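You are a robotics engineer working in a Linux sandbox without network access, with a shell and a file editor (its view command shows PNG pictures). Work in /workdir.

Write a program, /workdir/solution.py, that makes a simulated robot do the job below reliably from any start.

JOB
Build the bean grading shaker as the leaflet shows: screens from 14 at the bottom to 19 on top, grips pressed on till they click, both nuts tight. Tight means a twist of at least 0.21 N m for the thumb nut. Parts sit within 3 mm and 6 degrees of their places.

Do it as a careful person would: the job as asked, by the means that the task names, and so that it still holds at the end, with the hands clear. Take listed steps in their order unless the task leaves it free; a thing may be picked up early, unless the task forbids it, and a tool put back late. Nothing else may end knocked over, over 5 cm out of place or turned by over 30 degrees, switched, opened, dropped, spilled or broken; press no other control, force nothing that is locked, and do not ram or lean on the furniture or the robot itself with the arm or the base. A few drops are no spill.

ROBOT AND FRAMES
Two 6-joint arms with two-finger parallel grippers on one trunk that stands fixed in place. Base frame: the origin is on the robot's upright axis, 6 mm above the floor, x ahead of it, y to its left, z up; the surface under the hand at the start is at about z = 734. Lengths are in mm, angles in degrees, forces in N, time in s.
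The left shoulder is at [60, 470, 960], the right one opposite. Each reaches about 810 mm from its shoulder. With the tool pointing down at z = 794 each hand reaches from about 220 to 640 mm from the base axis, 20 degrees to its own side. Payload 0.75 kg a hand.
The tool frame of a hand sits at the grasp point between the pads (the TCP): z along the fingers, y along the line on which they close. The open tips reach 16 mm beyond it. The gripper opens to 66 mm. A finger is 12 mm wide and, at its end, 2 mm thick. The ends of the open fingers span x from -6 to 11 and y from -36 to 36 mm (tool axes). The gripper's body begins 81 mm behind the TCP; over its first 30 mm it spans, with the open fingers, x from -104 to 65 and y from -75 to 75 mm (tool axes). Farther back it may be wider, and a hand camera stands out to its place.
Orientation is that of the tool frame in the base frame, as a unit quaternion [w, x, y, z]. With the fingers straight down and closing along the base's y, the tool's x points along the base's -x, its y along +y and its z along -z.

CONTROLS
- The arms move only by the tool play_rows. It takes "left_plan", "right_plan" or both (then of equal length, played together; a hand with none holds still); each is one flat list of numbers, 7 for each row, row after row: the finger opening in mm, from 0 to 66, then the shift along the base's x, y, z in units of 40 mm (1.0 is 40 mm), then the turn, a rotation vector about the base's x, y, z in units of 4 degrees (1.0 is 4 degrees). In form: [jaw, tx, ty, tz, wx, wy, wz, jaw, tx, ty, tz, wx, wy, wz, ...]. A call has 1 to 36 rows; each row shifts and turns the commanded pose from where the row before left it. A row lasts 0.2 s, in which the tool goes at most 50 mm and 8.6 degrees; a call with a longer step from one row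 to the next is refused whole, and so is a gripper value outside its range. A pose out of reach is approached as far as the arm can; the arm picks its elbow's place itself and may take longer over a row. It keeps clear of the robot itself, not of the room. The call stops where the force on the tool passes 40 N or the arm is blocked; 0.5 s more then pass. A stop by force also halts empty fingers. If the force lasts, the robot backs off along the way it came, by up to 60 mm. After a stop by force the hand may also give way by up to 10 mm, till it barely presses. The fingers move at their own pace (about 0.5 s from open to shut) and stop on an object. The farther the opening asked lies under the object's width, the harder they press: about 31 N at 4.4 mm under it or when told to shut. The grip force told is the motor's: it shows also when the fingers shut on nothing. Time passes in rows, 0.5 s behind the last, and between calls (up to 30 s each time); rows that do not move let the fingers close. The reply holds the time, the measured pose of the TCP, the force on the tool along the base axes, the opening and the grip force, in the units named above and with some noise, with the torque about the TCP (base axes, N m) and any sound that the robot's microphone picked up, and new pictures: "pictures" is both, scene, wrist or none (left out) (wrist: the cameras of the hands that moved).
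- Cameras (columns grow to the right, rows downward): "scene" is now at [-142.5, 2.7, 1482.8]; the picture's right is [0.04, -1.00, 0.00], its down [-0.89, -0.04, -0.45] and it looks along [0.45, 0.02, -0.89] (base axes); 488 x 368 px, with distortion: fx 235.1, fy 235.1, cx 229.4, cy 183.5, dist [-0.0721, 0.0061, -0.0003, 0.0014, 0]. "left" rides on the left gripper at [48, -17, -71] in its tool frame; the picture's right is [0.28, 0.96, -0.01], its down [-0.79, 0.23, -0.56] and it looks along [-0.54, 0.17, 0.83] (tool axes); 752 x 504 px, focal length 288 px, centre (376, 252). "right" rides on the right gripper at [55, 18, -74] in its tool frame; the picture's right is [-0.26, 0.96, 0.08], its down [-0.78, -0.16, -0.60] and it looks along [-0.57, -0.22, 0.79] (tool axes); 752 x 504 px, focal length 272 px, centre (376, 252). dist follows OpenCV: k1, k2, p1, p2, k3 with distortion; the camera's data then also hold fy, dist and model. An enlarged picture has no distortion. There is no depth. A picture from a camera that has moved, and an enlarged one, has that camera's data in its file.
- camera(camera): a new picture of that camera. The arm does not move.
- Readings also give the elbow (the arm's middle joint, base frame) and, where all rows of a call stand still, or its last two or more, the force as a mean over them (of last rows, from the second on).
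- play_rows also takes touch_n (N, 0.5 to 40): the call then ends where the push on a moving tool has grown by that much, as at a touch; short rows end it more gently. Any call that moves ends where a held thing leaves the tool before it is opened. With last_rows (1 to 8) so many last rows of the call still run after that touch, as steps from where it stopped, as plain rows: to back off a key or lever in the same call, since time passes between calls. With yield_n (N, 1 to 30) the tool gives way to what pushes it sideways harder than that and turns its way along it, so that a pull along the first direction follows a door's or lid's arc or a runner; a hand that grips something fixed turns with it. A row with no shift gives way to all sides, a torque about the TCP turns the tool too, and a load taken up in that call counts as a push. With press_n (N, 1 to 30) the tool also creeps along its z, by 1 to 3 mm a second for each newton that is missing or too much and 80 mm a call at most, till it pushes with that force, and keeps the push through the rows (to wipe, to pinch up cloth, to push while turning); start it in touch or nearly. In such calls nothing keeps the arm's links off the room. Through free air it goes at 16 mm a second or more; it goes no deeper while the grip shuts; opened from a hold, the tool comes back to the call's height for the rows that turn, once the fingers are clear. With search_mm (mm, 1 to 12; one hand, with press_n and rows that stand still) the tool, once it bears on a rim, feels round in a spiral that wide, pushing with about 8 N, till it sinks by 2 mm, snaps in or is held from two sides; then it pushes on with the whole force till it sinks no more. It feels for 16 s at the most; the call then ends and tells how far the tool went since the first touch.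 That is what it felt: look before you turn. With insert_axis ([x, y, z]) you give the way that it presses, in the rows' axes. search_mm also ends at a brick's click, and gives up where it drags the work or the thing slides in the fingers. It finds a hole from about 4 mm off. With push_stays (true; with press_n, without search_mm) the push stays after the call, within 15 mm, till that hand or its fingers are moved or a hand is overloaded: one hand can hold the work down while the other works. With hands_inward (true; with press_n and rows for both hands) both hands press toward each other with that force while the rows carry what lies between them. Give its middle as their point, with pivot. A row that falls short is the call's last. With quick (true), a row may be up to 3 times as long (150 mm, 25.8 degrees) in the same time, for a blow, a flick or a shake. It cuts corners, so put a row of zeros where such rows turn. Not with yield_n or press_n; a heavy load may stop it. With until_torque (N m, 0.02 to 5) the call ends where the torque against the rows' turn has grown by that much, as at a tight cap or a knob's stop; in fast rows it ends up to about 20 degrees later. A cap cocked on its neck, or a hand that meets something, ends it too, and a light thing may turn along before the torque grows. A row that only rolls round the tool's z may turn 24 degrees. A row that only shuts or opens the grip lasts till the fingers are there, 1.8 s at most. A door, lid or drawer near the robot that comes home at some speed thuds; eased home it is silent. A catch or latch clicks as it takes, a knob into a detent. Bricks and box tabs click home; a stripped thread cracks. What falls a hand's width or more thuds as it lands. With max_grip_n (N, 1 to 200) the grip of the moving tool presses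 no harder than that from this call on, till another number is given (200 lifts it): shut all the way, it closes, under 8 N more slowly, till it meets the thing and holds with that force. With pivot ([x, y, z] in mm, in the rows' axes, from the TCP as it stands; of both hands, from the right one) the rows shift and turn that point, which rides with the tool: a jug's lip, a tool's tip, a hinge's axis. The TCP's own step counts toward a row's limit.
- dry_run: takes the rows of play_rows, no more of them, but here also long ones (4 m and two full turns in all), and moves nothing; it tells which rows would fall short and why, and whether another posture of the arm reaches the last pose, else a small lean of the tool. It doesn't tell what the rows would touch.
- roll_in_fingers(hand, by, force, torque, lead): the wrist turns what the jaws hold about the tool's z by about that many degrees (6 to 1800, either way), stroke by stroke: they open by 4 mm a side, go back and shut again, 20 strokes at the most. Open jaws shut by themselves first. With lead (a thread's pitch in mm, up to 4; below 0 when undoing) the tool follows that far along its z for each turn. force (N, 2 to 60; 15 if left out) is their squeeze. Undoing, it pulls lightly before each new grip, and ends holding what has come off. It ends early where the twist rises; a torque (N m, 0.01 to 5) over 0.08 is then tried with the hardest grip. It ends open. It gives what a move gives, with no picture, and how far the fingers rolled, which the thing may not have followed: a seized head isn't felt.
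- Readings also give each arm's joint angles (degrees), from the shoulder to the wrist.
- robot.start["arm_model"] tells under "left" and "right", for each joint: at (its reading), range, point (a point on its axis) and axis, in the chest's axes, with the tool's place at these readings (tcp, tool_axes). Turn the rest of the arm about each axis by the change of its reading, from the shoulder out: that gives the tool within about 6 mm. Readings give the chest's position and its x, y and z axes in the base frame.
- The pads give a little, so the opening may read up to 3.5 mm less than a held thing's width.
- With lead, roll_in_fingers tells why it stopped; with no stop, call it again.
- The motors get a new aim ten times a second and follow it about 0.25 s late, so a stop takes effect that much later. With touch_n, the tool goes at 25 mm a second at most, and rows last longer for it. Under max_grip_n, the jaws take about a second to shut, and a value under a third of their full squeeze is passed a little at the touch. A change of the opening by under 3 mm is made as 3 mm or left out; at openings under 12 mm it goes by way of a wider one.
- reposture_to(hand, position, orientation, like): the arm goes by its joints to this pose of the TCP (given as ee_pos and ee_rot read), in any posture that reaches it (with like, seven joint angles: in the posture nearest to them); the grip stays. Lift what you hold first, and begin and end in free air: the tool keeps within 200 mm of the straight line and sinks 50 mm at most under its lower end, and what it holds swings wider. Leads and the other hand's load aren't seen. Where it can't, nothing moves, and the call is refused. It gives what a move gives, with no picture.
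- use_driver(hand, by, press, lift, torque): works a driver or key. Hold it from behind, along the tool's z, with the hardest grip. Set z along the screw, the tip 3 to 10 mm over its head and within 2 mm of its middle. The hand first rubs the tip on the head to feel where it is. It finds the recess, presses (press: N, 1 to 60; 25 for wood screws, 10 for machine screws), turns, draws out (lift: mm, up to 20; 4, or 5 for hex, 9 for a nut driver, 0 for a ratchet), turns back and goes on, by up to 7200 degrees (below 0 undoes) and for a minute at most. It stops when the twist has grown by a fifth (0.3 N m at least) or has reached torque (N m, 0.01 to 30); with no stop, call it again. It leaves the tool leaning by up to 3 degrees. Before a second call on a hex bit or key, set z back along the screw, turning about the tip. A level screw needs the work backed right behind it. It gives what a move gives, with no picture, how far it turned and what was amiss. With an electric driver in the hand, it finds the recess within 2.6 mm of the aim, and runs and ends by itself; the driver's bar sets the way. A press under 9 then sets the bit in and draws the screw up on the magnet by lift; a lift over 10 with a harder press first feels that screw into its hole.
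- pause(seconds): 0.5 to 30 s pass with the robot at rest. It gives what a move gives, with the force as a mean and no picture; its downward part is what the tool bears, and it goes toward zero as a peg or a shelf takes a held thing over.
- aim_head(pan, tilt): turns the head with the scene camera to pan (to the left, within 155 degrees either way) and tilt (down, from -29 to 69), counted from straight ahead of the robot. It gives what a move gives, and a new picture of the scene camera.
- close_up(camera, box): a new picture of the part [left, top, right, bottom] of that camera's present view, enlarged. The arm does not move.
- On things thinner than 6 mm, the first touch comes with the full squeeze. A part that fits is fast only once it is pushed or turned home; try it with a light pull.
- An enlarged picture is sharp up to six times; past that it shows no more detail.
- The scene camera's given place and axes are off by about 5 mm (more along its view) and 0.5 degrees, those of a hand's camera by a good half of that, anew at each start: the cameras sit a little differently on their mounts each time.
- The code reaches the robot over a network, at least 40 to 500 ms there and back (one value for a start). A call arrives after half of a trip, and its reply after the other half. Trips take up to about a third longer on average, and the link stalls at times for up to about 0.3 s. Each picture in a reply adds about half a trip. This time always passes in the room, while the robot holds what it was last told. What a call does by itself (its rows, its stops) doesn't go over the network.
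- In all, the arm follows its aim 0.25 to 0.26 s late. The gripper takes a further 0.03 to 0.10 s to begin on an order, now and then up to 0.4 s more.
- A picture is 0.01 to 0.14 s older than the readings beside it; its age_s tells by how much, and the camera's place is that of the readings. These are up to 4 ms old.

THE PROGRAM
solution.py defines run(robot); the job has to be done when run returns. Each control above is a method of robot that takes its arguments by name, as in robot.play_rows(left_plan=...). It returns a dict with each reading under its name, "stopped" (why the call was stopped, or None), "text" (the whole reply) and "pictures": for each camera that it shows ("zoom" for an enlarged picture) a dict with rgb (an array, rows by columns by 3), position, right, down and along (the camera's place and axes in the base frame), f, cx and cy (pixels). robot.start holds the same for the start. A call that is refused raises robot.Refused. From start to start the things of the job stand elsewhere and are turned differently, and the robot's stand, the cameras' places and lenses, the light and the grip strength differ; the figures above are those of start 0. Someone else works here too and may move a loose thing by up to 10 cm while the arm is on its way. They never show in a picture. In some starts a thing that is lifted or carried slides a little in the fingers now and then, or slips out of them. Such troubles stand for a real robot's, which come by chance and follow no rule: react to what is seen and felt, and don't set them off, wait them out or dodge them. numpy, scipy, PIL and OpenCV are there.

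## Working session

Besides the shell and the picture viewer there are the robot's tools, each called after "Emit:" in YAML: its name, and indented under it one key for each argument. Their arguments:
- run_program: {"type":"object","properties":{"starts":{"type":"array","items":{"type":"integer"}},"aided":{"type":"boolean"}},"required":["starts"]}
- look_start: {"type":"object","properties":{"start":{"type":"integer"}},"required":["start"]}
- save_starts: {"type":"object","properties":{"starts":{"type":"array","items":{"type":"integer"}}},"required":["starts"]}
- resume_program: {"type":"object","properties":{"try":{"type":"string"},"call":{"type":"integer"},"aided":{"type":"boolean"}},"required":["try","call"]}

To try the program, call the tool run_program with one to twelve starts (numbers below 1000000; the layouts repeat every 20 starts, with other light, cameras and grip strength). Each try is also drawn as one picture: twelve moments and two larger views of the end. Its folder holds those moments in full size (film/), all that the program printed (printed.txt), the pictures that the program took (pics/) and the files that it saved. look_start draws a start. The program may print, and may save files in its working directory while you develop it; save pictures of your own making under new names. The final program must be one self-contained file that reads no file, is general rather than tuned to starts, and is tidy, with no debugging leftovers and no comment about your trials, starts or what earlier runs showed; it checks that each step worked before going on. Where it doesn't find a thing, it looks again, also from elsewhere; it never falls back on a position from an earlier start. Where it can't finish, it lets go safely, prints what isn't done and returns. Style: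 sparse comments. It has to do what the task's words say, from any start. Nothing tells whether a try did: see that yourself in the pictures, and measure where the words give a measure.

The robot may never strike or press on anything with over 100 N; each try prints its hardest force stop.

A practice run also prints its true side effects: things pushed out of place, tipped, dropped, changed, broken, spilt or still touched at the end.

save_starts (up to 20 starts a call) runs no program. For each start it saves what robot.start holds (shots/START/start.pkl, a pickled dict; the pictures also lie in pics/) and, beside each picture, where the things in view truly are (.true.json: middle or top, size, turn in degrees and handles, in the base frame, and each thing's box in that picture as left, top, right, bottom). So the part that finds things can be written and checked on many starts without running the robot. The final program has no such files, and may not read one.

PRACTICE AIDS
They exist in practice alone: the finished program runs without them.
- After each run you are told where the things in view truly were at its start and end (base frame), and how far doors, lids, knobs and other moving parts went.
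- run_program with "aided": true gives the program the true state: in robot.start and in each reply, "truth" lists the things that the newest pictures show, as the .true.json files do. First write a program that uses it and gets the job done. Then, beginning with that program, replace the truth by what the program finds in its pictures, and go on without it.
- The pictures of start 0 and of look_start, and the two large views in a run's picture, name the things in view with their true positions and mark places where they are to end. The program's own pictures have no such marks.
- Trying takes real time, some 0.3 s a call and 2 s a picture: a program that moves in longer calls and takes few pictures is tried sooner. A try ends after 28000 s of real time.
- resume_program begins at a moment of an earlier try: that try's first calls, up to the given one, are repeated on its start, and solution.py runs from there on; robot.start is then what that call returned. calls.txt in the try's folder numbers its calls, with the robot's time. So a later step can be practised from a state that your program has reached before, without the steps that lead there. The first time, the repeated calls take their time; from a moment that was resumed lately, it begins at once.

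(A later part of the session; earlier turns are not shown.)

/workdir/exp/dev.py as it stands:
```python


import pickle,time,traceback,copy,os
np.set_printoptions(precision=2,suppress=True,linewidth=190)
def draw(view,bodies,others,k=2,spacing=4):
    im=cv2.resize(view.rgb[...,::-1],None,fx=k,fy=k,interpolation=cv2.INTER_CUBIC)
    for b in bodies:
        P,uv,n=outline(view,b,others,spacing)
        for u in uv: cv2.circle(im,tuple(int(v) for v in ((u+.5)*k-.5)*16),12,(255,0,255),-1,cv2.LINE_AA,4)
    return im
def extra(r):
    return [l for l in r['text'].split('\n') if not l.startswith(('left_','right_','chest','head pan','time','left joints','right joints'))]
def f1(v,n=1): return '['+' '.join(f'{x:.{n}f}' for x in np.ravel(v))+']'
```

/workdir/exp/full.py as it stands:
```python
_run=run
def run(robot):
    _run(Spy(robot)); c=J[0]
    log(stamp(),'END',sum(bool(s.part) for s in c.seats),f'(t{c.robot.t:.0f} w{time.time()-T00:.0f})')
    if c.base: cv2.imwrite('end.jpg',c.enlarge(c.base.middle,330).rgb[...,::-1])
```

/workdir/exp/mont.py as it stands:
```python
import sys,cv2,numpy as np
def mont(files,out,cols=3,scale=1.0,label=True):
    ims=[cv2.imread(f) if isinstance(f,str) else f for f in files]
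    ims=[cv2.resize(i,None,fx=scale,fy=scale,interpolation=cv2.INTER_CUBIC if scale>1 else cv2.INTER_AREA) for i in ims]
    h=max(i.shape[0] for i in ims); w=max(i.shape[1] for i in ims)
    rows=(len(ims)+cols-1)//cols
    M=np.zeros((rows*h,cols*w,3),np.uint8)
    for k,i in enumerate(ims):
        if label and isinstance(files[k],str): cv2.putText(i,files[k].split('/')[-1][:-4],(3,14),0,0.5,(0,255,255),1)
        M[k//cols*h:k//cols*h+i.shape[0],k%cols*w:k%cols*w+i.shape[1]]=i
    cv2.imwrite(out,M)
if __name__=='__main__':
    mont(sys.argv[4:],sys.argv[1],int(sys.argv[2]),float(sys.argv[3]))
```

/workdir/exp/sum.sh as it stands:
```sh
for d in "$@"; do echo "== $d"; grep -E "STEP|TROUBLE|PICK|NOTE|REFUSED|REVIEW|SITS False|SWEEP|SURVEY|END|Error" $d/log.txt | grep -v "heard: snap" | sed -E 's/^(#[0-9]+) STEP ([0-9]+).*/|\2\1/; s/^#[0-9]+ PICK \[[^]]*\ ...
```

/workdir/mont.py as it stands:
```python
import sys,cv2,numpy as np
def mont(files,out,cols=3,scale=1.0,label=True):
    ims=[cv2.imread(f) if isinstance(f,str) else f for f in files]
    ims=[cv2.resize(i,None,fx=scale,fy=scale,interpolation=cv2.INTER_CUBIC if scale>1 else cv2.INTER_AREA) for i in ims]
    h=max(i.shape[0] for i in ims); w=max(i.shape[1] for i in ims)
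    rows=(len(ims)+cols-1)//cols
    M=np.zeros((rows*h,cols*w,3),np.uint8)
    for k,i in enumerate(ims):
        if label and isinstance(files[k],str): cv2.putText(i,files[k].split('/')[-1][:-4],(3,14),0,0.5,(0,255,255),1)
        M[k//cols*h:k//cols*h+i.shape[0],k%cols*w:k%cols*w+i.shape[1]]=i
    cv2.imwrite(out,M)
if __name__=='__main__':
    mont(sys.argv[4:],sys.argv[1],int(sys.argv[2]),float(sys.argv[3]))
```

Emit:
run_program:
  starts: [22,26,34]
  aided: true

```text
start 22: the program ran to its end; ended at 1232 s after 764 calls; force stops 0; side effects: none; picture: runs/022_start22/film.png
truly, at the start (base frame, mm): catch pan middle [314.0, -234.0, 755.0], turned 11.0 degrees; blue grading screen middle [552.0, 238.0, 755.0], turned -78.0 degrees; red grading screen middle [484.0, -313.0, 755.0], turned -146.0 degrees; yellow grading screen middle [541.0, 123.0, 755.0], turned -100.0 degrees; green grading screen middle [581.0, -45.0, 755.0], turned -104.0 degrees; black grading screen middle [436.0, 368.0, 755.0], turned 32.0 degrees; white grading screen middle [481.0, -175.0, 755.0], turned -83.0 degrees; shaker lid middle [313.0, 283.0, 753.0], turned 66.0 degrees; clamp bar middle [279.0, 24.0, 752.0], turned -98.0 degrees; rubber buffer middle [599.0, 322.0, 745.0], turned 106.0 degrees; rubber buffer middle [578.0, -197.0, 745.0], turned 134.0 degrees; thumb nut middle [572.0, 403.0, 745.0], turned -104.0 degrees; shaker grip middle [299.0, 427.0, 752.0], turned 49.0 degrees; thumb nut middle [616.0, -297.0, 745.0], turned -162.0 degrees; shaker grip middle [328.0, -339.0, 752.0], turned 18.0 degrees; shaker base middle [402.0, 31.0, 880.0], turned -89.0 degrees
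truly, at the end (base frame, mm): catch pan middle [394.0, 46.0, 773.0], turned -87.0 degrees; blue grading screen middle [394.0, 45.0, 801.0], turned -61.0 degrees; red grading screen middle [394.0, 45.0, 829.0], turned 130.0 degrees; yellow grading screen middle [394.0, 46.0, 856.0], turned 11.0 degrees; green grading screen middle [395.0, 47.0, 884.0], turned -149.0 degrees; black grading screen middle [395.0, 47.0, 911.0], turned 10.0 degrees; white grading screen middle [395.0, 48.0, 939.0], turned -126.0 degrees; shaker lid middle [394.0, 49.0, 964.0], turned -134.0 degrees; clamp bar middle [394.0, 47.0, 988.0], turned -85.0 degrees; rubber buffer middle [388.0, 114.0, 1003.0], turned 19.0 degrees; rubber buffer middle [400.0, -19.0, 1003.0], turned -163.0 degrees; thumb nut middle [388.0, 113.0, 1018.0], turned -117.0 degrees; shaker grip middle [385.0, 149.0, 779.0], turned 59.0 degrees; thumb nut middle [616.0, -297.0, 745.0], turned -162.0 degrees; shaker grip middle [403.0, -55.0, 779.0], turned -49.0 degrees; stirring paddle middle [280.0, 492.0, 765.0], turned -50.0 degrees
Stopped: the thumb nut could not be mounted: the thumb nut cannot be reached. Not mounted: thumb nut, thumb nut.

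start 26: the program ran to its end; ended at 1718 s after 1133 calls; force stops 0; side effects: none; picture: runs/022_start26/film.png
truly, at the start (base frame, mm): catch pan middle [354.0, 181.0, 754.0], turned -87.0 degrees; blue grading screen middle [520.0, 198.0, 754.0], turned -97.0 degrees; red grading screen middle [480.0, -324.0, 754.0], turned -91.0 degrees; yellow grading screen middle [686.0, 172.0, 754.0], turned 14.0 degrees; green grading screen middle [624.0, -55.0, 754.0], turned -10.0 degrees; black grading screen middle [486.0, 314.0, 754.0], turned -90.0 degrees; white grading screen middle [597.0, -232.0, 754.0], turned -63.0 degrees; shaker lid middle [380.0, -193.0, 752.0], turned -70.0 degrees; clamp bar middle [347.0, 1.0, 751.0], turned -90.0 degrees; rubber buffer middle [370.0, 304.0, 744.0], turned -146.0 degrees; rubber buffer middle [391.0, -355.0, 744.0], turned -35.0 degrees; thumb nut middle [496.0, 426.0, 744.0], turned 31.0 degrees; shaker grip middle [376.0, 364.0, 751.0], turned -109.0 degrees; thumb nut middle [462.0, -233.0, 744.0], turned -90.0 degrees; shaker grip middle [344.0, -313.0, 761.0], turned -70.0 degrees; shaker base middle [456.0, -1.0, 878.0], turned -89.0 degrees
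truly, at the end (base frame, mm): catch pan middle [460.0, 2.0, 773.0], turned -131.0 degrees; blue grading screen middle [460.0, 2.0, 800.0], turned 37.0 degrees; red grading screen middle [460.0, 3.0, 827.0], turned 170.0 degrees; yellow grading screen middle [460.0, 4.0, 855.0], turned 42.0 degrees; green grading screen middle [460.0, 5.0, 882.0], turned -43.0 degrees; black grading screen middle [460.0, 5.0, 910.0], turned -148.0 degrees; white grading screen middle [460.0, 6.0, 937.0], turned -126.0 degrees; shaker lid middle [460.0, 6.0, 962.0], turned -12.0 degrees; clamp bar middle [460.0, 3.0, 986.0], turned -87.0 degrees; rubber buffer middle [456.0, 69.0, 1001.0], turned 111.0 degrees; rubber buffer middle [465.0, -64.0, 1001.0], turned -102.0 degrees; thumb nut middle [456.0, 68.0, 1016.0], turned -70.0 degrees; shaker grip middle [453.0, 104.0, 779.0], turned 93.0 degrees; thumb nut middle [464.0, -64.0, 1017.0], turned -137.0 degrees; shaker grip middle [467.0, -99.0, 779.0], turned 164.0 degrees; stirring paddle middle [298.0, 431.0, 761.0], turned -91.0 degrees
The shaker is built.

start 34: the program ran to its end; ended at 1871 s after 1117 calls; force stops 1, the hardest at 42 N; side effects: none; picture: runs/022_start34/film.png
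truly, at the start (base frame, mm): catch pan middle [386.0, -129.0, 765.0], turned -101.0 degrees; blue grading screen middle [562.0, 313.0, 765.0], turned -76.0 degrees; red grading screen middle [485.0, -216.0, 765.0], turned -85.0 degrees; yellow grading screen middle [582.0, 168.0, 765.0], turned 147.0 degrees; green grading screen middle [589.0, 15.0, 765.0], turned -72.0 degrees; black grading screen middle [436.0, 440.0, 765.0], turned -94.0 degrees; white grading screen middle [597.0, -103.0, 765.0], turned -89.0 degrees; shaker lid middle [316.0, 264.0, 763.0], turned -76.0 degrees; clamp bar middle [310.0, 45.0, 761.0], turned -64.0 degrees; rubber buffer middle [632.0, 437.0, 755.0], turned 78.0 degrees; rubber buffer middle [647.0, -180.0, 755.0], turned 96.0 degrees; thumb nut middle [513.0, 418.0, 755.0], turned -70.0 degrees; shaker grip middle [312.0, 404.0, 762.0], turned 53.0 degrees; thumb nut middle [681.0, -159.0, 755.0], turned -76.0 degrees; shaker grip middle [358.0, -271.0, 762.0], turned -137.0 degrees; wooden ribs middle [326.0, 78.0, 751.0], turned -84.0 degrees
truly, at the end (base frame, mm): catch pan middle [438.0, 98.0, 784.0], turned -36.0 degrees; blue grading screen middle [437.0, 98.0, 811.0], turned 37.0 degrees; red grading screen middle [437.0, 97.0, 839.0], turned -172.0 degrees; yellow grading screen middle [436.0, 97.0, 867.0], turned -107.0 degrees; green grading screen middle [436.0, 96.0, 895.0], turned 41.0 degrees; black grading screen middle [436.0, 96.0, 923.0], turned -170.0 degrees; white grading screen middle [436.0, 95.0, 951.0], turned -121.0 degrees; shaker lid middle [435.0, 95.0, 976.0], turned 94.0 degrees; clamp bar middle [437.0, 98.0, 1000.0], turned 98.0 degrees; rubber buffer middle [428.0, 165.0, 1015.0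], turned 32.0 degrees; rubber buffer middle [446.0, 32.0, 1015.0], turned 80.0 degrees; thumb nut middle [428.0, 165.0, 1031.0], turned 146.0 degrees; shaker grip middle [423.0, 201.0, 790.0], turned 103.0 degrees; thumb nut middle [377.0, 250.0, 755.0], turned -151.0 degrees; shaker grip middle [452.0, -4.0, 790.0], turned -71.0 degrees; stirring paddle middle [273.0, 500.0, 772.0], turned -137.0 degrees
Stopped: the thumb nut could not be mounted: stopped in row 4 (left hand): the force on the tool passed its limit at 42 N (the readings are from after the stop); the commanded pose is now the measured one. Not mounted: thumb nut, thumb nut.
```

```bash
cd /workdir; sh exp/sum.sh runs/022_start* | cut -c1-2600; python3 mont.py /tmp/m.png 3 1 runs/022_start*/end.jpg
```

```text
== runs/022_start22
#37 SURVEY 16 scale 1.0214 [7, 6] |0#37 l -96 l 44 |1#99 r -96 r -40 |2#167 r 48 |3#203 l 0 |4#239 r -44 |5#279 l -40 |6#320 r 40 |7#359 l 24 |8#394 r -40 |9#432 l -24 |10#473 l -44 |11#510 l 24 |12#546 r 32 |13#584 l 24 #611 SWEEP l 0 16 #694 ['stopped in row 20 (left hand): the held thing left the tool; the comma'] [0.0, [409.7, 109.0, 1030.2]] #695 TROUBLE stopped in row 20 (left hand): the held thing left the tool; the comma <play<follow<screw<bring<mount #705 REVIEW gone [] new [] base [-1.9 1.8 0] l -24 #716 ['stopped in row 5 (left hand): the held thing left the tool; the comman'] [0.0, [388.1, 100.7, 1067.4]] #717 TROUBLE stopped in row 5 (left hand): the held thing left the tool; the comman <play<follow<leave<pick<bring #721 SITS False SEAT [0.1 -0.5 7.9] [-0.1 -0.8] [0.17] [388 113 1018] yaw -117.0 tilt 0 #727 REVIEW gone ['thumb nut'] new [('thumb nut', '[663 199 751]', 90)] base [-1.5 13.5 0] #727 TROUBLE the thumb nut cannot be reached <bring<mount<run<run<<module>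 #727 SITS False [] [385 149 779] yaw 59.0 tilt 0 #733 TROUBLE the thumb nut cannot be reached <bring<mount<run<run<<module> #733 SITS False [] [385 149 779] yaw 59.0 tilt 0 #739 TROUBLE the thumb nut cannot be reached <bring<mount<run<run<<module> #739 SITS False [] [385 149 779] yaw 59.0 tilt 0 #745 TROUBLE the thumb nut cannot be reached <bring<mount<run<run<<module> #745 SITS False [] [385 149 779] yaw 59.0 tilt 0 #751 TROUBLE the thumb nut cannot be reached <bring<mount<run<run<<module> #751 SITS False [] [385 149 779] yaw 59.0 tilt 0 #757 TROUBLE the thumb nut cannot be reached <bring<mount<run<run<<module> #757 SITS False [] [385 149 779] yaw 59.0 tilt 0 #763 TROUBLE the thumb nut could not be mounted: the thumb nut cannot be reached <mount<run<run<<module><_run_code #763 END 13 (t1204 w1581) 
== runs/022_start26
#35 SURVEY 16 scale 1.0123 [6, 6] |0#35 l 56 |1#79 r -40 |2#130 l 48 |3#166 l -44 |4#204 r -40 |5#240 l 44 #249 TROUBLE the way to the screen 16 is blocked <pick<bring<mount<run<run #252 SITS False [] [686 172 754] yaw 14.0 tilt 0 l 44 |6#295 r 40 |7#331 l 40 |8#367 r -40 |9#407 r -40 |10#444 r -44 |11#481 l 32 |12#520 r 32 |13#557 l 32 #586 SWEEP l 24 12 #746 REVIEW gone [] new [] base [2.0 2.0 0] |14#746 r 32 #787 SWEEP r 40 14 #1132 END 15 (t1718 w4905) 
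== runs/022_start34
#37 SURVEY 16 scale 1.0325 [7, 6] |0#37 l -44 |1#83 r 56 |2#126 l -40 |3#164 l -40 |4#202 r 56 |5#241 l -40 |6#279 l 56 |7#318 l 24 |8#354 r 56 |9#391 l -24 |10#430 l -24 #504 TROUBLE the clamp bar does not go on <insert<bring<mount<run<run #516 SITS False [] [570 140 810] yaw 115.0 tilt 2 l -32 |11#573 l -24 |12#612 r 44 |13#652 l 24 #680 SWEEP l 0 16 #751 ['stopped in row 23 (left hand): the held thing left the tool; the comma'] [0.0, [445.8, 177.1, 1043.8]] #752 TROUBLE stopped in row 23 (left hand): the held thing left the tool; the comma <play<follow<screw<bring<mount #756 SITS False SEAT [-0.6 2.0 -13.2] [-0.3 -0.5] [0.57] [428 166 1015] yaw 32.0 tilt 0 #762 REVIEW gone ['thumb nut'] new [] base [-13.9 9.0 0] r 40 #774 TROUBLE the way to the thumb nut is blocked <pick<bring<mount<run<run #777 SITS False [] [681 -159 755] yaw -76.0 tilt 0 #783 TROUBLE the thumb nut cannot be reached <bring<mount<run<run<<module> #783 SITS False [] [681 -159 755] yaw -76.0 tilt 0 #789 TROUBLE the thumb nut cannot be reached <bring<mount<run<run<<module> #789 SITS False [] [681 -159 755] yaw -76.0 tilt 0 #795 TROUBLE the thumb nut cannot be reached <bring<mount<run<run<<module> #795 SITS False [] [681 -159 755] yaw -76.0 tilt 0 r 40 l -32 #902 TROUBLE the thumb nut does not go on <insert<bring<mount<run<run #914 SITS False [] [376 253 811] yaw -164.0 tilt 2 l 16 #998 TROUBLE the thumb nut does not go on <insert<bring<mount<run<run #1010 SITS False [] [487 252 810] yaw -145.0 tilt 1 l -32 #1093 ['stops so far: 1, the hardest at 42 N', 'stopped in row 4 (left hand): the force on the tool passed its limit a'] [26.3, [428.8, 160.9, 1052.0]] #1094 NOTE reposture_to ['stops so far: 1, the hardest at 42 N'] #1094 TROUBLE stopped in row 4 (left hand): the force on the tool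 passed its limit a <play<follow<lower<insert<bring #1095 ['stops so far: 1, the hardest at 42 N'] #1096 ['stops so far: 1, the hardest at 42 N'] #1097 ['stops so far: 1, the hardest at 42 N'] #1098 ['stops so far: 1, the hardest at 42 N'] #1100 ['stops so far: 1, the hardest at 42 N'] #1101 ['stops so far: 1, the hardest at 42 N'] #1102 ['stops so far: 1, the hardest at 42 N'] #1103 ['stops so far: 1, the hardest at 42 N'] #1104 ['stops so far: 1, the hardest at 42 N'] #1105 ['stops so far: 1, the hardest at 42 N'] #1106 ['stops so far: 1, the hardest at 42 N'] #1107 ['stops so far: 1, the hardest at 42 N'] #1108 ['stops so far: 1, the hardest at 42 N'] #1109 ['stops so far: 1, the hardest at 42 N'] #1110 ['stops so far: 1, the hardest at 42 N'] #1110 SITS False [] [365 250 797] yaw -152.0 tilt 1 #1116 REVI
```

View /tmp/m.png

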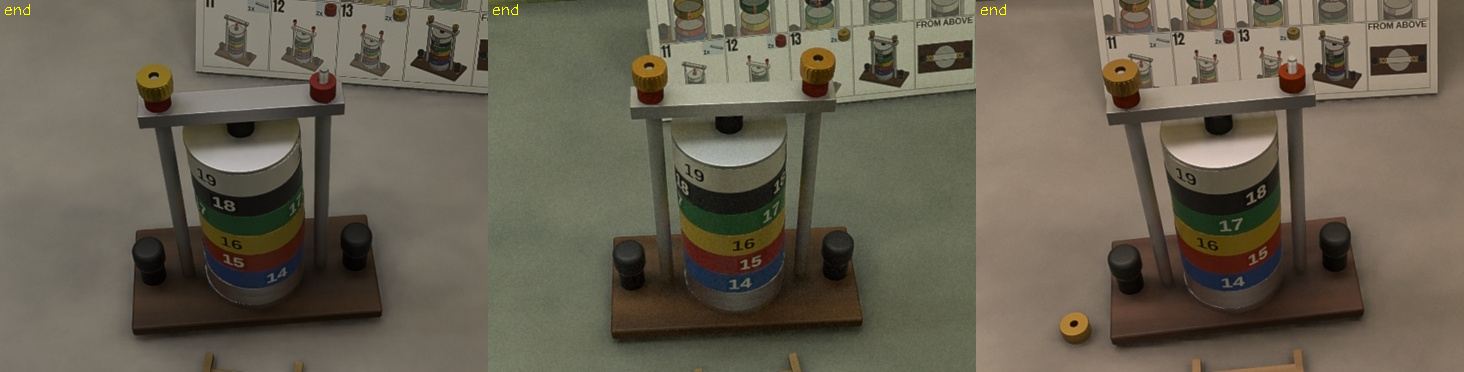

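```bash
cd /workdir && for s in 22 26 34; do grep "SITS True" runs/022_start$s/log.txt | sed -E 's/#[0-9]+ SITS True SEAT //; s/ yaw.*//' | tr '\n' '|'; echo; done; awk '/#611 SWEEP/,/#716/' runs/022_start22/log.txt | grep -vE "settle|shut" | sed -E 's/tool.*base/base/' | tail -22 | cut -c1-150
```

```text
[-0.3 -0.6 0.4] [-0.4 0.4] [0.99] [402 30 773]|[0.8 -0.5 -0.4] [-0.2 0] [0.97] [403 30 801]|[0.5 -0.8 0] [-0.1 0] [0.98] [403 29 829]|[-0.3 0.3 1.1] [-0.2 0] [0.99] [403 31 856]|[-0.7 1.1 0.8] [-0.1 -0.1] [0.98] [403 32 884]|[-0.3 0.6 1.4] [0 -0.1] [0.93] [404 31 911]|[0 1.6 -0.2] [-0.2 -0.1] [0.97] [403 32 939]|[2.5 -0.3 -1.9] [-0.3 0] [1.0] [403 30 964]|[-0.1 0.5 0] [-0.2 0.7] [0.98] [402 31 988]|[-0.1 0.5 -0.1] [-0.5 -0.1] [1.0] [401 98 1003]|[0.1 0.5 -0.2] [-0.7 0.2] [1.0] [404 -36 1003]|[-0.4 2.1 -4.3] [-0.7 0.3] [0.93] [391 100 1018]|
[-1.1 -1.2 1.3] [-0.2 0.2] [0.97] [456 -2 773]|[-0.3 -1.4 -0.6] [-0.2 0.1] [0.95] [456 -2 800]|[-0.2 -1.0 -0.4] [-0.2 0.1] [0.99] [456 -2 827]|[-0.3 -1.2 0.5] [-0.1 0] [0.99] [457 -2 855]|[-0.6 0.1 0.4] [-0.1 0] [0.98] [457 -1 882]|[-0.3 -0.1 -0.4] [-0.2 0] [0.93] [456 -1 910]|[0 -0.2 0] [-0.1 0] [0.96] [457 -1 937]|[1.6 -0.8 -0.6] [-0.2 -0.1] [0.99] [457 -2 962]|[0.1 -0.1 0.4] [-0.3 -0.2] [0.96] [457 -1 986]|[0 -0.1 0] [-0.3 -0.1] [0.99] [455 65 1001]|[0.1 0.3 -0.4] [-0.3 0.2] [0.97] [458 -67 1001]|
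[-1.3 0.2 0.6] [-0.2 -0.2] [0.98] [446 97 784]|[-0.3 -0.9 1.0] [-0.2 -0.1] [1.0] [448 96 811]|[-0.5 0.5 1.3] [-0.1 -0.1] [0.98] [448 97 839]|[-1.3 0.7 1.8] [-0.1 -0.1] [0.98] [447 97 867]|[-1.2 -1.8 0.3] [-0.2 0] [0.96] [446 95 895]|[0.7 -0.9 0.4] [-0.2 -0.1] [0.92] [448 96 923]|[0.1 -0.8 0.7] [-0.2 -0.1] [0.97] [447 96 951]|[1.7 -1.2 -0.2] [-0.3 0.1] [0.99] [447 95 976]|[0 0 0.6] [-0.5 -0.2] [0.91] [446 97 1000]|[0 0.1 1.1] [-0.5 -0.1] [1.0] [442 164 1015]|[0 -0.4 0.6] [-0.4 -0.1] [1.0] [450 29 1015]|
#662  push 2 miss [-0.3 0.1 1.5][-0.1 -0.2 0.4] F [7 -8 7] t6 0.09 w 26.5
#665 see 0.99 base [0 0] SEAT [-0.3 0.1 1.7] [-0.1 0] [401 97 1021] yaw -171.0 tilt 0
#667  push 2 miss [-0.6 0.3 1.3][-0.1 -0.1 0.1] F [2 -4 3] t6 0.06 w 26.5
#670 see 0.98 base [-0.1 0] SEAT [-0.3 0 1.1] [-0.1 0] [401 97 1020] yaw 39.0 tilt 0
#672  push 2 miss [-0.2 0.3 1.5][-0.2 -0.2 0.2] F [-7 6 -0] t6 0.01 w 26.5
#675 see 0.99 base [0.1 0.1] SEAT [-0.4 0 0.4] [-0.1 0] [401 97 1019] yaw -112.0 tilt 0
#677  push 2 miss [-0.6 0 1.2][-0.2 -0.1 0] F [-0 -0 0] t6 0.02 w 26.5
#680 see 0.94 base [0 0] SEAT [-0.3 0 -0.3] [0 0.1] [401 97 1019] yaw 97.0 tilt 0
#682  push 2 miss [0 -0.1 0.5][-0.1 0 0.3] F [12 -13 11] t6 0.06 w 26.5
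#685 see 0.99 base [-0.1 0] SEAT [-0.3 0.1 -0.8] [-0.1 0.1] [401 97 1018] yaw -53.0 tilt 0
#687  push 2 miss [0.5 -2.4 1.1][-0.7 -0.5 0.4] F [4 -6 3] t6 0.20 w 24.4
#690 see 0.96 base [0.4 0.2] SEAT [-0.2 0 -1.1] [0 0.1] [401 98 1018] yaw -119.0 tilt 0
#694 NOTE play_rows ['stopped in row 20 (left hand): the held thing left the tool; the comma'] [0.0, [409.7, 109.0, 1030.2]]
#695 TROUBLE stopped in row 20 (left hand): the held thing left the tool; the comma <play<follow<screw<bring<mount
#699 SITS True SEAT [-0.4 2.1 -4.3] [-0.7 0.3] [0.93] [391 100 1018] yaw -117.0 tilt 0
#705 REVIEW gone [] new [] base [-1.9 1.8 0]
#705 PICK [403 103] l -24
#708 see 0.98 base [0.5 -0.4] SEAT [-0.1 -0.3 -4.3] [-0.6 0.4] [391 100 1018] yaw -117.0 tilt 0
#710 see 0.98 base [0 0] SEAT [0 -0.4 -4.3] [-0.6 0.4] [391 100 1018] yaw -117.0 tilt 0
#712  push 0 miss [-0.2 0.3 0.5][0 -0.1 -0.1] F [1 -3 5] t6 -0.01 w 46.0
#713  push 0 miss [0.4 0.3 1.0][0 -0.1 0.1] F [1 -1 5] t6 0.00 w 46.0
#716 NOTE play_rows ['stopped in row 5 (left hand): the held thing left the tool; the comman'] [0.0, [388.1, 100.7, 1067.4]]
```

```bash
cd /workdir && awk '/#680 SWEEP/,/#756/' runs/022_start34/log.txt | grep -vE "settle|shut" | sed -E 's/tool.*base/base/' | tail -9 | cut -c1-150;  awk '/#586 SWEEP/,0' runs/022_start26/log.txt | grep -E "see|push|SWEEP" | sed -E 's/.*SEAT \[[^ ]+ [^ ]+ ([^]]+)\].*\] (\[.*\]) yaw ([-0-9]+).*/\n\1 \2 \3:/; s/.*t6 ([-0-9.]+).*/\1/' | tr '\n' ' ' | sed 's/  /\n/g' | cut -c1-170
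```

```text
#736  push 2 miss [1.3 0.1 0.1][-0.1 -0.2 0.5] F [-9 9 -4] t6 0.04 w 26.3
#739 see 0.90 base [0.3 -0.2] SEAT [0.1 0 0.3] [0 0] [442 164 1032] yaw 98.0 tilt 0
#741  push 2 miss [1.1 -0.3 -0.8][-0.1 0 0.6] F [11 -9 10] t6 0.04 w 26.3
#744 see 0.91 base [0.1 0] SEAT [0.1 0 -0.2] [0 0] [442 164 1032] yaw -52.0 tilt 0
#746  push 2 miss [0.9 -0.3 0.1][-0.2 -0.2 0.7] F [-9 8 -4] t6 0.13 w 26.3
#749 see 0.93 base [0 -0.2] SEAT [0.1 0 -0.8] [0 0] [442 164 1031] yaw 159.0 tilt 0
#751 NOTE play_rows ['stopped in row 23 (left hand): the held thing left the tool; the comma'] [0.0, [445.8, 177.1, 1043.8]]
#752 TROUBLE stopped in row 23 (left hand): the held thing left the tool; the comma <play<follow<screw<bring<mount
#756 SITS False SEAT [-0.6 2.0 -13.2] [-0.3 -0.5] [0.57] [428 166 1015] yaw 32.0 tilt 0
#586 SWEEP l 24 12
6.8 [455 66 1023] -107:
6.4 [455 66 1023] -107: -0.03
6.0 [455 66 1023] 143: 0.01
5.7 [455 66 1023] 34: 0.03
5.4 [455 66 1022] -77: 0.11
5.1 [455 66 1022] 173: 0.05
4.9 [455 66 1022] 63: 0.07
4.6 [455 66 1021] -49: 0.00
4.4 [455 66 1021] -159: 0.15
4.1 [455 66 1020] 92: 0.07
3.7 [455 67 1020] -20: 0.11
3.8 [455 67 1020] -131: 0.01 -0.03 -0.02 -0.04 -0.03 -0.12 -0.07 -0.04 -0.09 -0.10 -0.00 -0.05 -0.12 -0.10 -0.10 0.01 -0.06 0.06 -0.08 0.03 -0.05 0.03
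3.2 [455 67 1019] 124: 0.03
2.5 [455 67 1019] 11: 0.06
2.3 [455 67 1019] -99: 0.02
1.7 [455 68 1018] 153: -0.05
1.2 [455 68 1018] 41: 0.06
0.8 [455 68 1017] -69: 0.06
0.6 [455 68 1017] -178: 0.05
0.2 [455 68 1017] 72: 0.01
-0.2 [455 68 1016] -40: 0.39
-0.2 [455 69 1016] -70: 0.18 0.33 0.47 0.31 0.24 0.11 0.03 0.31 0.50 #748 see 1.00 tool [0.1 -0.1 -0.6][0 -0.1 0] part [0.8 -0.8 0][0 0 7.2] base [-0.1 0.2] [462 -233 744
36.2 [465 -64 1052] -153:
18.3 [465 -65 1034] -154: -0.02
10.8 [465 -63 1028] -154:
19.2 [465 -63 1036] -154: 0.08 0.06
7.0 [464 -64 1024] -155: 0.04 #787 SWEEP r 40 14
7.3 [464 -64 1023] 155:
7.2 [464 -64 1023] 155: 0.15
7.0 [464 -64 1023] 26: 0.03
6.1 [464 -64 1022] -104: 0.22
5.6 [464 -64 1022] 125: 0.10 0.08 0.08 0.08 0.21 0.19 0.14 0.10 0.12 0.13 -0.01 0.15 0.10 0.01 0.03 -0.04 0.02 -0.00 0.11 0.10 0.20 0.25 0.20 0.20 0.26 0.22
5.5 [464 -64 1022] -2: 0.12 0.07 0.23 0.21 0.10 0.17 0.18 0.15 0.12 0.23 0.11 0.17 0.09 0.12 0.08 0.12 0.06 0.14 0.03 0.07 -0.00 0.19 0.12 0.27 0.21 0.24
5.2 [464 -64 1021] -131: -0.05 0.20 -0.01 0.09 0.16 0.07 0.26 0.15 0.18 0.17 0.10 0.15 0.06 0.11 0.05 0.10 0.09 0.03 0.28 0.19 0.17 0.19 0.17 0.24 0.16 0.20
4.6 [464 -64 1021] 97: 0.16 0.01 0.03 0.17 0.18 0.21 0.14 0.09 0.10 0.15 0.09 0.11 0.02 0.10 0.12 0.08 0.09 0.16 0.06 0.03 0.23 0.20 0.24 0.23 0.22 0.29
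4.2 [464 -64 1020] -32: 0.13 0.11 0.10 0.24 0.12 0.15 -0.01 0.08 -0.00 0.00 -0.02 0.00 -0.00 -0.02 -0.03 -0.01 -0.02 -0.01 -0.00 -0.05 0.03 0.13 0.14 0.16 0.17 0.15
3.9 [464 -64 1020] -158: 0.18 0.27 0.22 0.25 0.26 0.19 0.19 0.14 -0.03 0.14 0.11 0.12 0.04 0.08 0.06 0.00 -0.02 -0.03 -0.01 -0.00 0.02 0.17 0.09 0.15 0.14 0.14
3.5 [464 -64 1019] 71: 0.09 0.14 0.15 0.11 0.26 0.21 0.15 0.20 0.13 0.11 0.11 0.13 0.05 0.09 0.11 -0.01 0.01 0.14 0.02 -0.00 -0.04 0.16 0.21 0.09 0.16 0.11
3.2 [464 -64 1019] -61: 0.17 0.12 0.28 0.15 0.26 0.21 0.19 0.25 0.26 0.14 0.13 0.11 0.12 0.22 0.05 0.08 0.12 0.16 0.16 0.22 0.11 0.19 0.11 0.14 0.14 0.16
2.7 [464 -64 1019] 172: 0.12 0.20 0.23 0.19 0.22 0.18 0.20 0.26 0.06 0.10 0.23 0.25 0.20 0.06 0.05 0.06 0.09 0.06 0.01 0.02 0.03 0.09 0.03 0.18 0.22 0.13
2.6 [464 -64 1018] 39: 0.20 0.17 0.18 0.11 0.22 0.26 0.23 0.23 0.25 0.11 0.18 0.10 0.04 0.09 0.10 0.13 0.11 -0.04 0.07 0.15 0.08 0.12 0.09 0.14 0.19 0.23
2.3 [464 -64 1018] -92: 0.07 0.15 0.15 0.25 0.28 0.25 0.14 0.15 0.31 
```

```bash
cd /workdir && wc -l src/*.py exp/dev.py exp/trace.py exp/full.py && cat src/h_job.py
```

```text
  119 src/a_kin.py
  337 src/b_vision.py
  134 src/c_parts.py
  199 src/d_arm.py
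  149 src/e_find.py
  184 src/f_cell.py
  281 src/g_plan.py
  308 src/h_job.py
   13 exp/dev.py
  103 exp/trace.py
    5 exp/full.py
 1832 total


# ---------------------------------------------------------------- the job

LOOKOUTS = [((340, 230, 1085), 50, 25, -45), ((400, 330, 890), 40, 5, 70), ((520, 300, 900), 70, 30, 40),
            ((300, 250, 880), 60, -5, -30), ((380, 260, 860), 45, 42, 0), ((420, 250, 1060), 40, 35, 130)]
FASTENED = ('grip', 'nut')
TIGHT = .21 + .08  # N m, with the friction of the wrist that shows in the reading


class Job(Planner):
    def park(self, but=None):
        for arm in self.arms:
            if self.head is None:
                home = arm.solve(arm.home)
                arm.follow([arm.q - rad([0, 13, 0, 0, 0, 0]), home - rad([0, 4, 0, 0, 0, 0]), home])
            elif arm is not but and not arm.parked:
                self.travel(arm, arm.home)

    def reach(self, arm, T, jaw):
        self.park(arm)
        arm.jaw = jaw
        self.travel(arm, T)

    def survey(self):
        """Finds the parts, and learns the errors of both arms from their cameras."""
        self.park()
        for pan, tilt in ((0, 50), (-7, 53), (3, 48)):
            self.aim_head(pan, tilt)
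            self.parts, self.base, view = [], None, self.overview()
            self.gauge(view)
            self.recognise(view, KIT + KIT)
            if len(self.parts) == len(KIT):
                break
        if self.base is None:
            raise Trouble('the base was not found')
        self.clutter, self.uneven = clutter(view, self.parts)
        for arm in self.arms:
            self.register(arm, self.hand_view(arm).freeze(), 9, 3)
            for (x, y, z), yaw, lean, roll in LOOKOUTS:
                R = rz(rad(-yaw * arm.sign)) @ ry(-rad(lean)) @ rz(rad(-roll * arm.sign)) @ DOWN
                T = pose([x, self.base.p[1] + y * arm.sign, z], R)
                if cheapest(arm, [[T]], 66, self.obstacles(arm))[0] < 3:
                    with suppress(Trouble):
                        self.travel(arm, T)
                        self.register(arm, self.hand_view(arm).freeze(), *((5, 1.5) if arm.sightings else (9, 3)))
            self.park()
        self.adjust(view)
        self.recognise(view, KIT, True)
        self.clutter, self.uneven = clutter(view, self.parts)
        self.first, self.seats = (view, [p.middle for p in self.parts]), seats_on(self.base)

    def loose(self, seat):
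        """The part for a seat; where the head does not see one, the hands look behind and beside the shaker."""
        away = unit((self.base.p - self.head.p) * [1, 1, 0])
        spots = self.base.p + np.array([130 * away, 250 * away, -110 * away, 250 * Y, -250 * Y])
        for spot, arm in product(spots, self.arms):
            found = [p for p in self.parts if p.name == seat.name and all(s.part is not p for s in self.seats)]
            if found:
                return min(found, key=lambda p: (not seat.near(p), p.p[1] * np.sign(seat.local[0, 3])))
            turned = [rz(rad(yaw)) @ ry(rad(lean)) @ DOWN for yaw in range(0, 360, 20) for lean in (-35, -20, 20, 35)]
            options = [[pose(spot - R @ [-20, 0, 200], R)] for R in turned]
            i = cheapest(arm, options, 66, self.obstacles(arm), None, 3)[1]
            if i is not None:
                self.reach(arm, options[i][0], 66)
                self.recognise(self.hand_view(arm), KIT, True)
        raise Trouble(f'the {seat.name} was not found')

    def pick(self, arm, part, G):
        way, lean = self.way_out(part), 4 * (part.kind == 'bar')
        self.reach(arm, shifted(part.T @ G, way[0]), part.width + PLAY)
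        for shift in (way[-1], 30 * Z):
            arm.settle(shifted(part.T @ G, shift), 3)
            if (self.measure(arm, part, [4, 4, lean], [lean, lean, 8]) < .8
                    and self.measure(arm, part, 5, 6, (2 * part.radius + 110,), False) < .65):
                raise Trouble(f'the {part.name} is not where it was')
        T = part.T @ G
        T = shifted(T, max(0, TABLE + 2 - apply(T, TIPS)[:, 2].min()) * Z)
        arm.settle(shifted(T, 28 * Z), 2)
        if not arm.lower(T, 16, 6):
            raise Trouble(f'the way to the {part.name} is blocked')
        arm.settle(T, 1.2, 3)
        arm.grip(0, part.squeeze)
        if not arm.has(part):
            arm.grip(part.width + PLAY)
            raise Trouble(f'the {part.name} is not between the fingers')
        part.attach(arm.tool)
        arm.held = part
        arm.leave(way[::-1])
        self.check_hold(arm)

    def check_hold(self, arm, spans=(), learn=True):
        """Finds how the part lies in the fingers now."""
        part, local = arm.held, arm.held.local
        if self.measure(arm, part, 3, [5, 5, 3], spans, learn) < .65:
            part.local = local
            if self.measure(arm, part, 6, 10, (2 * part.radius + 110,), False) < .5:
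                part.local = local
                raise Trouble(f'the {part.name} has shifted in the hand')

    def let_go(self, arm, way):
        part, arm.held = arm.held, None
        part.attach(None)
        arm.grip(part.width + 14)
        arm.leave(way[::-1])

    def lay_down(self, arm, T):
        part = arm.held
        G, rest = inv(part.local), part.T
        part.T = T
        H = self.picking(arm, part, G)[1]
        part.T = rest
        if H is None:
            raise Trouble(f'the {part.name} cannot be laid down there')
        self.travel(arm, shifted(T @ H, HOVER * Z))
        with suppress(Trouble):
            self.check_hold(arm)
        T = T @ H @ inv(G)
        arm.settle(shifted(T, 14 * Z) @ inv(part.local), 2)
        arm.lower(T @ inv(part.local), 6, -1.5)
        self.let_go(arm, [HOVER * Z])
        part.T = T

    def insert(self, arm, part, seat):
        yaw = self.placing(arm, part, inv(part.local), seat)[1]
        if yaw is None:
            raise Trouble(f'the {part.name} cannot be brought to its place as it is held')

        def goal(shift, turn=0):
            return shifted(seat.over(0, yaw - turn), shift) @ inv(part.local)

        way, below = seat.approach(part), self.seats[self.seats.index(seat) - 1]
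        mouth = .7 * below.offset(below.part) if part.kind in ('screen', 'lid') else 0
        spans = (2 * part.radius + 110,) + (70,) * (part.kind in ('nut', 'buffer'))
        self.travel(arm, goal(way[0]))
        self.check_hold(arm, spans[:1])
        arm.follow(arm.line(goal(way[-1])), 15)
        for attempt in range(6):
            arm.settle(goal(mouth + (seat.depth + 7) * Z), 1.5)
            self.check_hold(arm, spans)
            aim = mouth + self.rng.normal(size=3) * [.2, .2, 0] * max(0, attempt - 1)
            arm.settle(goal(aim + (seat.depth + 3) * Z), .7)
            arm.lower(goal(aim), seat.depth - 5, seat.depth - 8 if part.kind == 'nut' else -3)
            self.check_hold(arm, spans, False)
            if seat.bears(part) and seat.height(part) < (12 if part.kind in FASTENED else 3):
                break
        else:
            raise Trouble(f'the {part.name} does not go on')
        if part.radius > 20 and norm(seat.offset(part)) > 1.2:
            arm.follow(arm.line(shifted(arm.tool.T, -seat.offset(part) - Z)), 5, False)
        if part.kind == 'nut':
            path = [arm.solve(goal(seat.height(part) * Z, turn), -3) for turn in rad(np.arange(10, 51, 10))]
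            with suppress(Trouble):
                arm.follow(path, 25, False, 3)
        self.let_go(arm, [d + 12 * Z for d in way] if part.radius > 20 else [38 * Z])

    def press(self, grip, seat):
        """Presses on a grip with the shut fingers, harder and harder, till it clicks."""
        ways = [(cost, *self.placing(arm, grip, G, seat), arm, G) for (cost, G), arm in product(pokes(grip), self.arms)]
        _, _, yaw, arm, G = min(ways, key=lambda way: way[0] + way[1])
        if yaw is None:
            raise Trouble('the grip cannot be reached')
        self.reach(arm, seat.over(25, yaw) @ G, 0)
        arm.settle(seat.over(12, yaw) @ G, 2)
        if self.measure(arm, grip, [1, 1, 3], [2, 2, 0], (140,)) < .5:
            raise Trouble('the grip is not on its pin')
        T = seat.over(max(0, seat.height(grip) - 1), yaw) @ G
        arm.settle(shifted(T, 6 * Z), 1.5)
        sunk = 0
        for push in (0, 5, 10, 15, 20, 24, 28, 32):
            arm.follow(arm.line(shifted(T, -sunk * Z)), 5, False, push)
            sunk = max(0, T[2, 3] - arm.tool.p[2])
            if self.clicked() or sunk > 9:
                break
        arm.leave([35 * Z])

    def clicked(self):
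        return any(sound in arm.heard for arm in self.arms for sound in ('snap', 'click'))

    def screw(self, nut, seat):
        """Runs a nut down stroke by stroke; once it sinks no more, turns on slowly till the wrist feels it tight."""
        arm, G, yaws = self.sweep(nut, seat)
        jaw, last, feeling = nut.width + 13, np.inf, False

        def at(yaw, up=0.0):
            return seat.over(nut.p[2] - seat.p[2] + up, yaw) @ G

        self.reach(arm, at(yaws[0], 30), jaw)
        self.measure(arm, nut, [.5, .5, 2], [1, 1, 0], (130,))
        for _ in range(int(rad(4000) / (yaws[0] - yaws[-1] + .1))):
            arm.settle(at(yaws[0]), 1.5)
            nut.T = seat.over(nut.p[2] - seat.p[2])
            if self.measure(arm, nut, [.3, .3, 1], [.5, .5, 0], learn=False) < .5:
                raise Trouble('the thumb nut is not on its rod')
            feeling, last = feeling or last - nut.p[2] < .06 * (yaws[0] - yaws[-1]), nut.p[2]
            arm.settle(at(yaws[0]), 1, 2)
            arm.grip(0)
            if not arm.has(nut):
                raise Trouble('the thumb nut is not between the fingers')
            steps, twists = np.arange(yaws[0], yaws[-1], -rad(5)) - rad(5), []
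            for stretch in steps[:, None] if feeling else [steps]:
                arm.follow([arm.solve(at(yaw, -.3), -3) for yaw in stretch], 36, False, 2)
                twists.append(arm.moment @ arm.tool.T[:3, 2] / arm.tool.T[2, 2])
                if len(twists) > 8 and max(twists) > TIGHT and seat.height(nut) < 3:
                    seat.tight = True
                    break
            arm.grip(jaw)
            if seat.tight:
                break
            feeling = max(twists) > .22
            arm.follow([arm.solve(at(yaw), -3) for yaw in yaws[::-1]], 36)
        arm.leave([35 * Z])

    def bring(self, part, seat, attempt):
        if not (part.kind in FASTENED and seat.bears(part)):
            cost, arm, G = self.plan(part, seat, attempt)
            relay = self.relay(part, seat, min(cost, 30) - 2.5) if cost > 5 + attempt / 2 else None
            if relay:
                self.pick(relay[0], part, relay[1])
                self.lay_down(relay[0], relay[2])
                self.measure(relay[0], part, [6, 6, 0], [0, 0, 12])
                cost, arm, G = self.plan(part, seat)
            if arm is None:
                raise Trouble(f'the {part.name} cannot be reached')
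            self.pick(arm, part, G)
            self.insert(arm, part, seat)
        if part.kind == 'grip' and not self.clicked():
            part.attach(self.base)
            self.press(part, seat)
        if part.kind == 'nut':
            part.attach(self.base)
            self.screw(part, seat)

    def withdraw(self):
        """Lays down what is still held and brings both hands clear."""
        for arm in self.arms:
            part = arm.held
            if part and arm.has(part) and not any(seat.bears(part) for seat in self.seats):
                arm.leave(self.way_out(part)[::-1])
                for T in sorted(self.free_places(part, 80), key=lambda T: gap(T, part.T)[0]):
                    if arm.held and arm.has(part):
                        with suppress(Trouble):
                            self.lay_down(arm, T)
            elif part:
                part.attach(None)
                arm.held = None
            if not arm.held and not arm.parked:
                arm.grip(max(arm.jaw, arm.width + 14 * (arm.jaw == 0)))
                arm.leave([35 * Z])
        self.park()

    def sits(self, part, seat):
        """Whether the head sees the part home in its seat."""
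        if not seat.near(part):
            return False
        mm = 2.5 if part.radius > 20 else .6
        part.T = seat.over(np.clip(part.p[2] - seat.p[2], 0, seat.depth))
        view = self.enlarge(part.middle, 2 * part.points[:, 0].max() + 110)
        self.locate([view], part, [mm, mm, 2 + seat.depth / 5], [2.5, 2.5, 0])
        return self.shows(view, part) and seat.height(part) < 2.5 and norm(seat.offset(part)) < 2.6

    def mount(self, seat):
        fault = 'it does not sit right'
        for arm in self.arms:
            arm.heard = ''
        for attempt in range(8):
            part = None
            try:
                part = self.loose(seat)
                self.bring(part, seat, attempt)
                self.park()
            except (Trouble, self.robot.Refused, ValueError) as trouble:
                fault = trouble
                self.get_clear()
            if part:
                part.attach(self.base)
                if seat.tight or (part.kind == 'grip' and self.clicked()):
                    seat.part, part.T = part, seat.T
                elif self.sits(part, seat) and part.kind not in FASTENED:
                    seat.part = part
                else:
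                    part.attach(None)
            self.review()
            if seat.part:
                return
        raise Trouble(f'the {seat.name} could not be mounted: {fault}')

    def get_clear(self):
        for _ in range(3):
            with suppress(Trouble):
                self.withdraw()
                if not any(arm.held for arm in self.arms):
                    return
        raise Trouble('the hands could not be brought clear')


def run(robot):
    job = Job(robot)
    try:
        job.survey()
        for seat in job.seats:
            job.mount(seat)
        print('The shaker is built.')
    except (Trouble, robot.Refused, ValueError) as trouble:
        with suppress(Trouble, robot.Refused, ValueError):
            job.get_clear()
        missing = ', '.join(seat.name for seat in job.seats if not seat.part) or 'all parts'
        print(f'Stopped: {trouble}. Not mounted: {missing}.')
```

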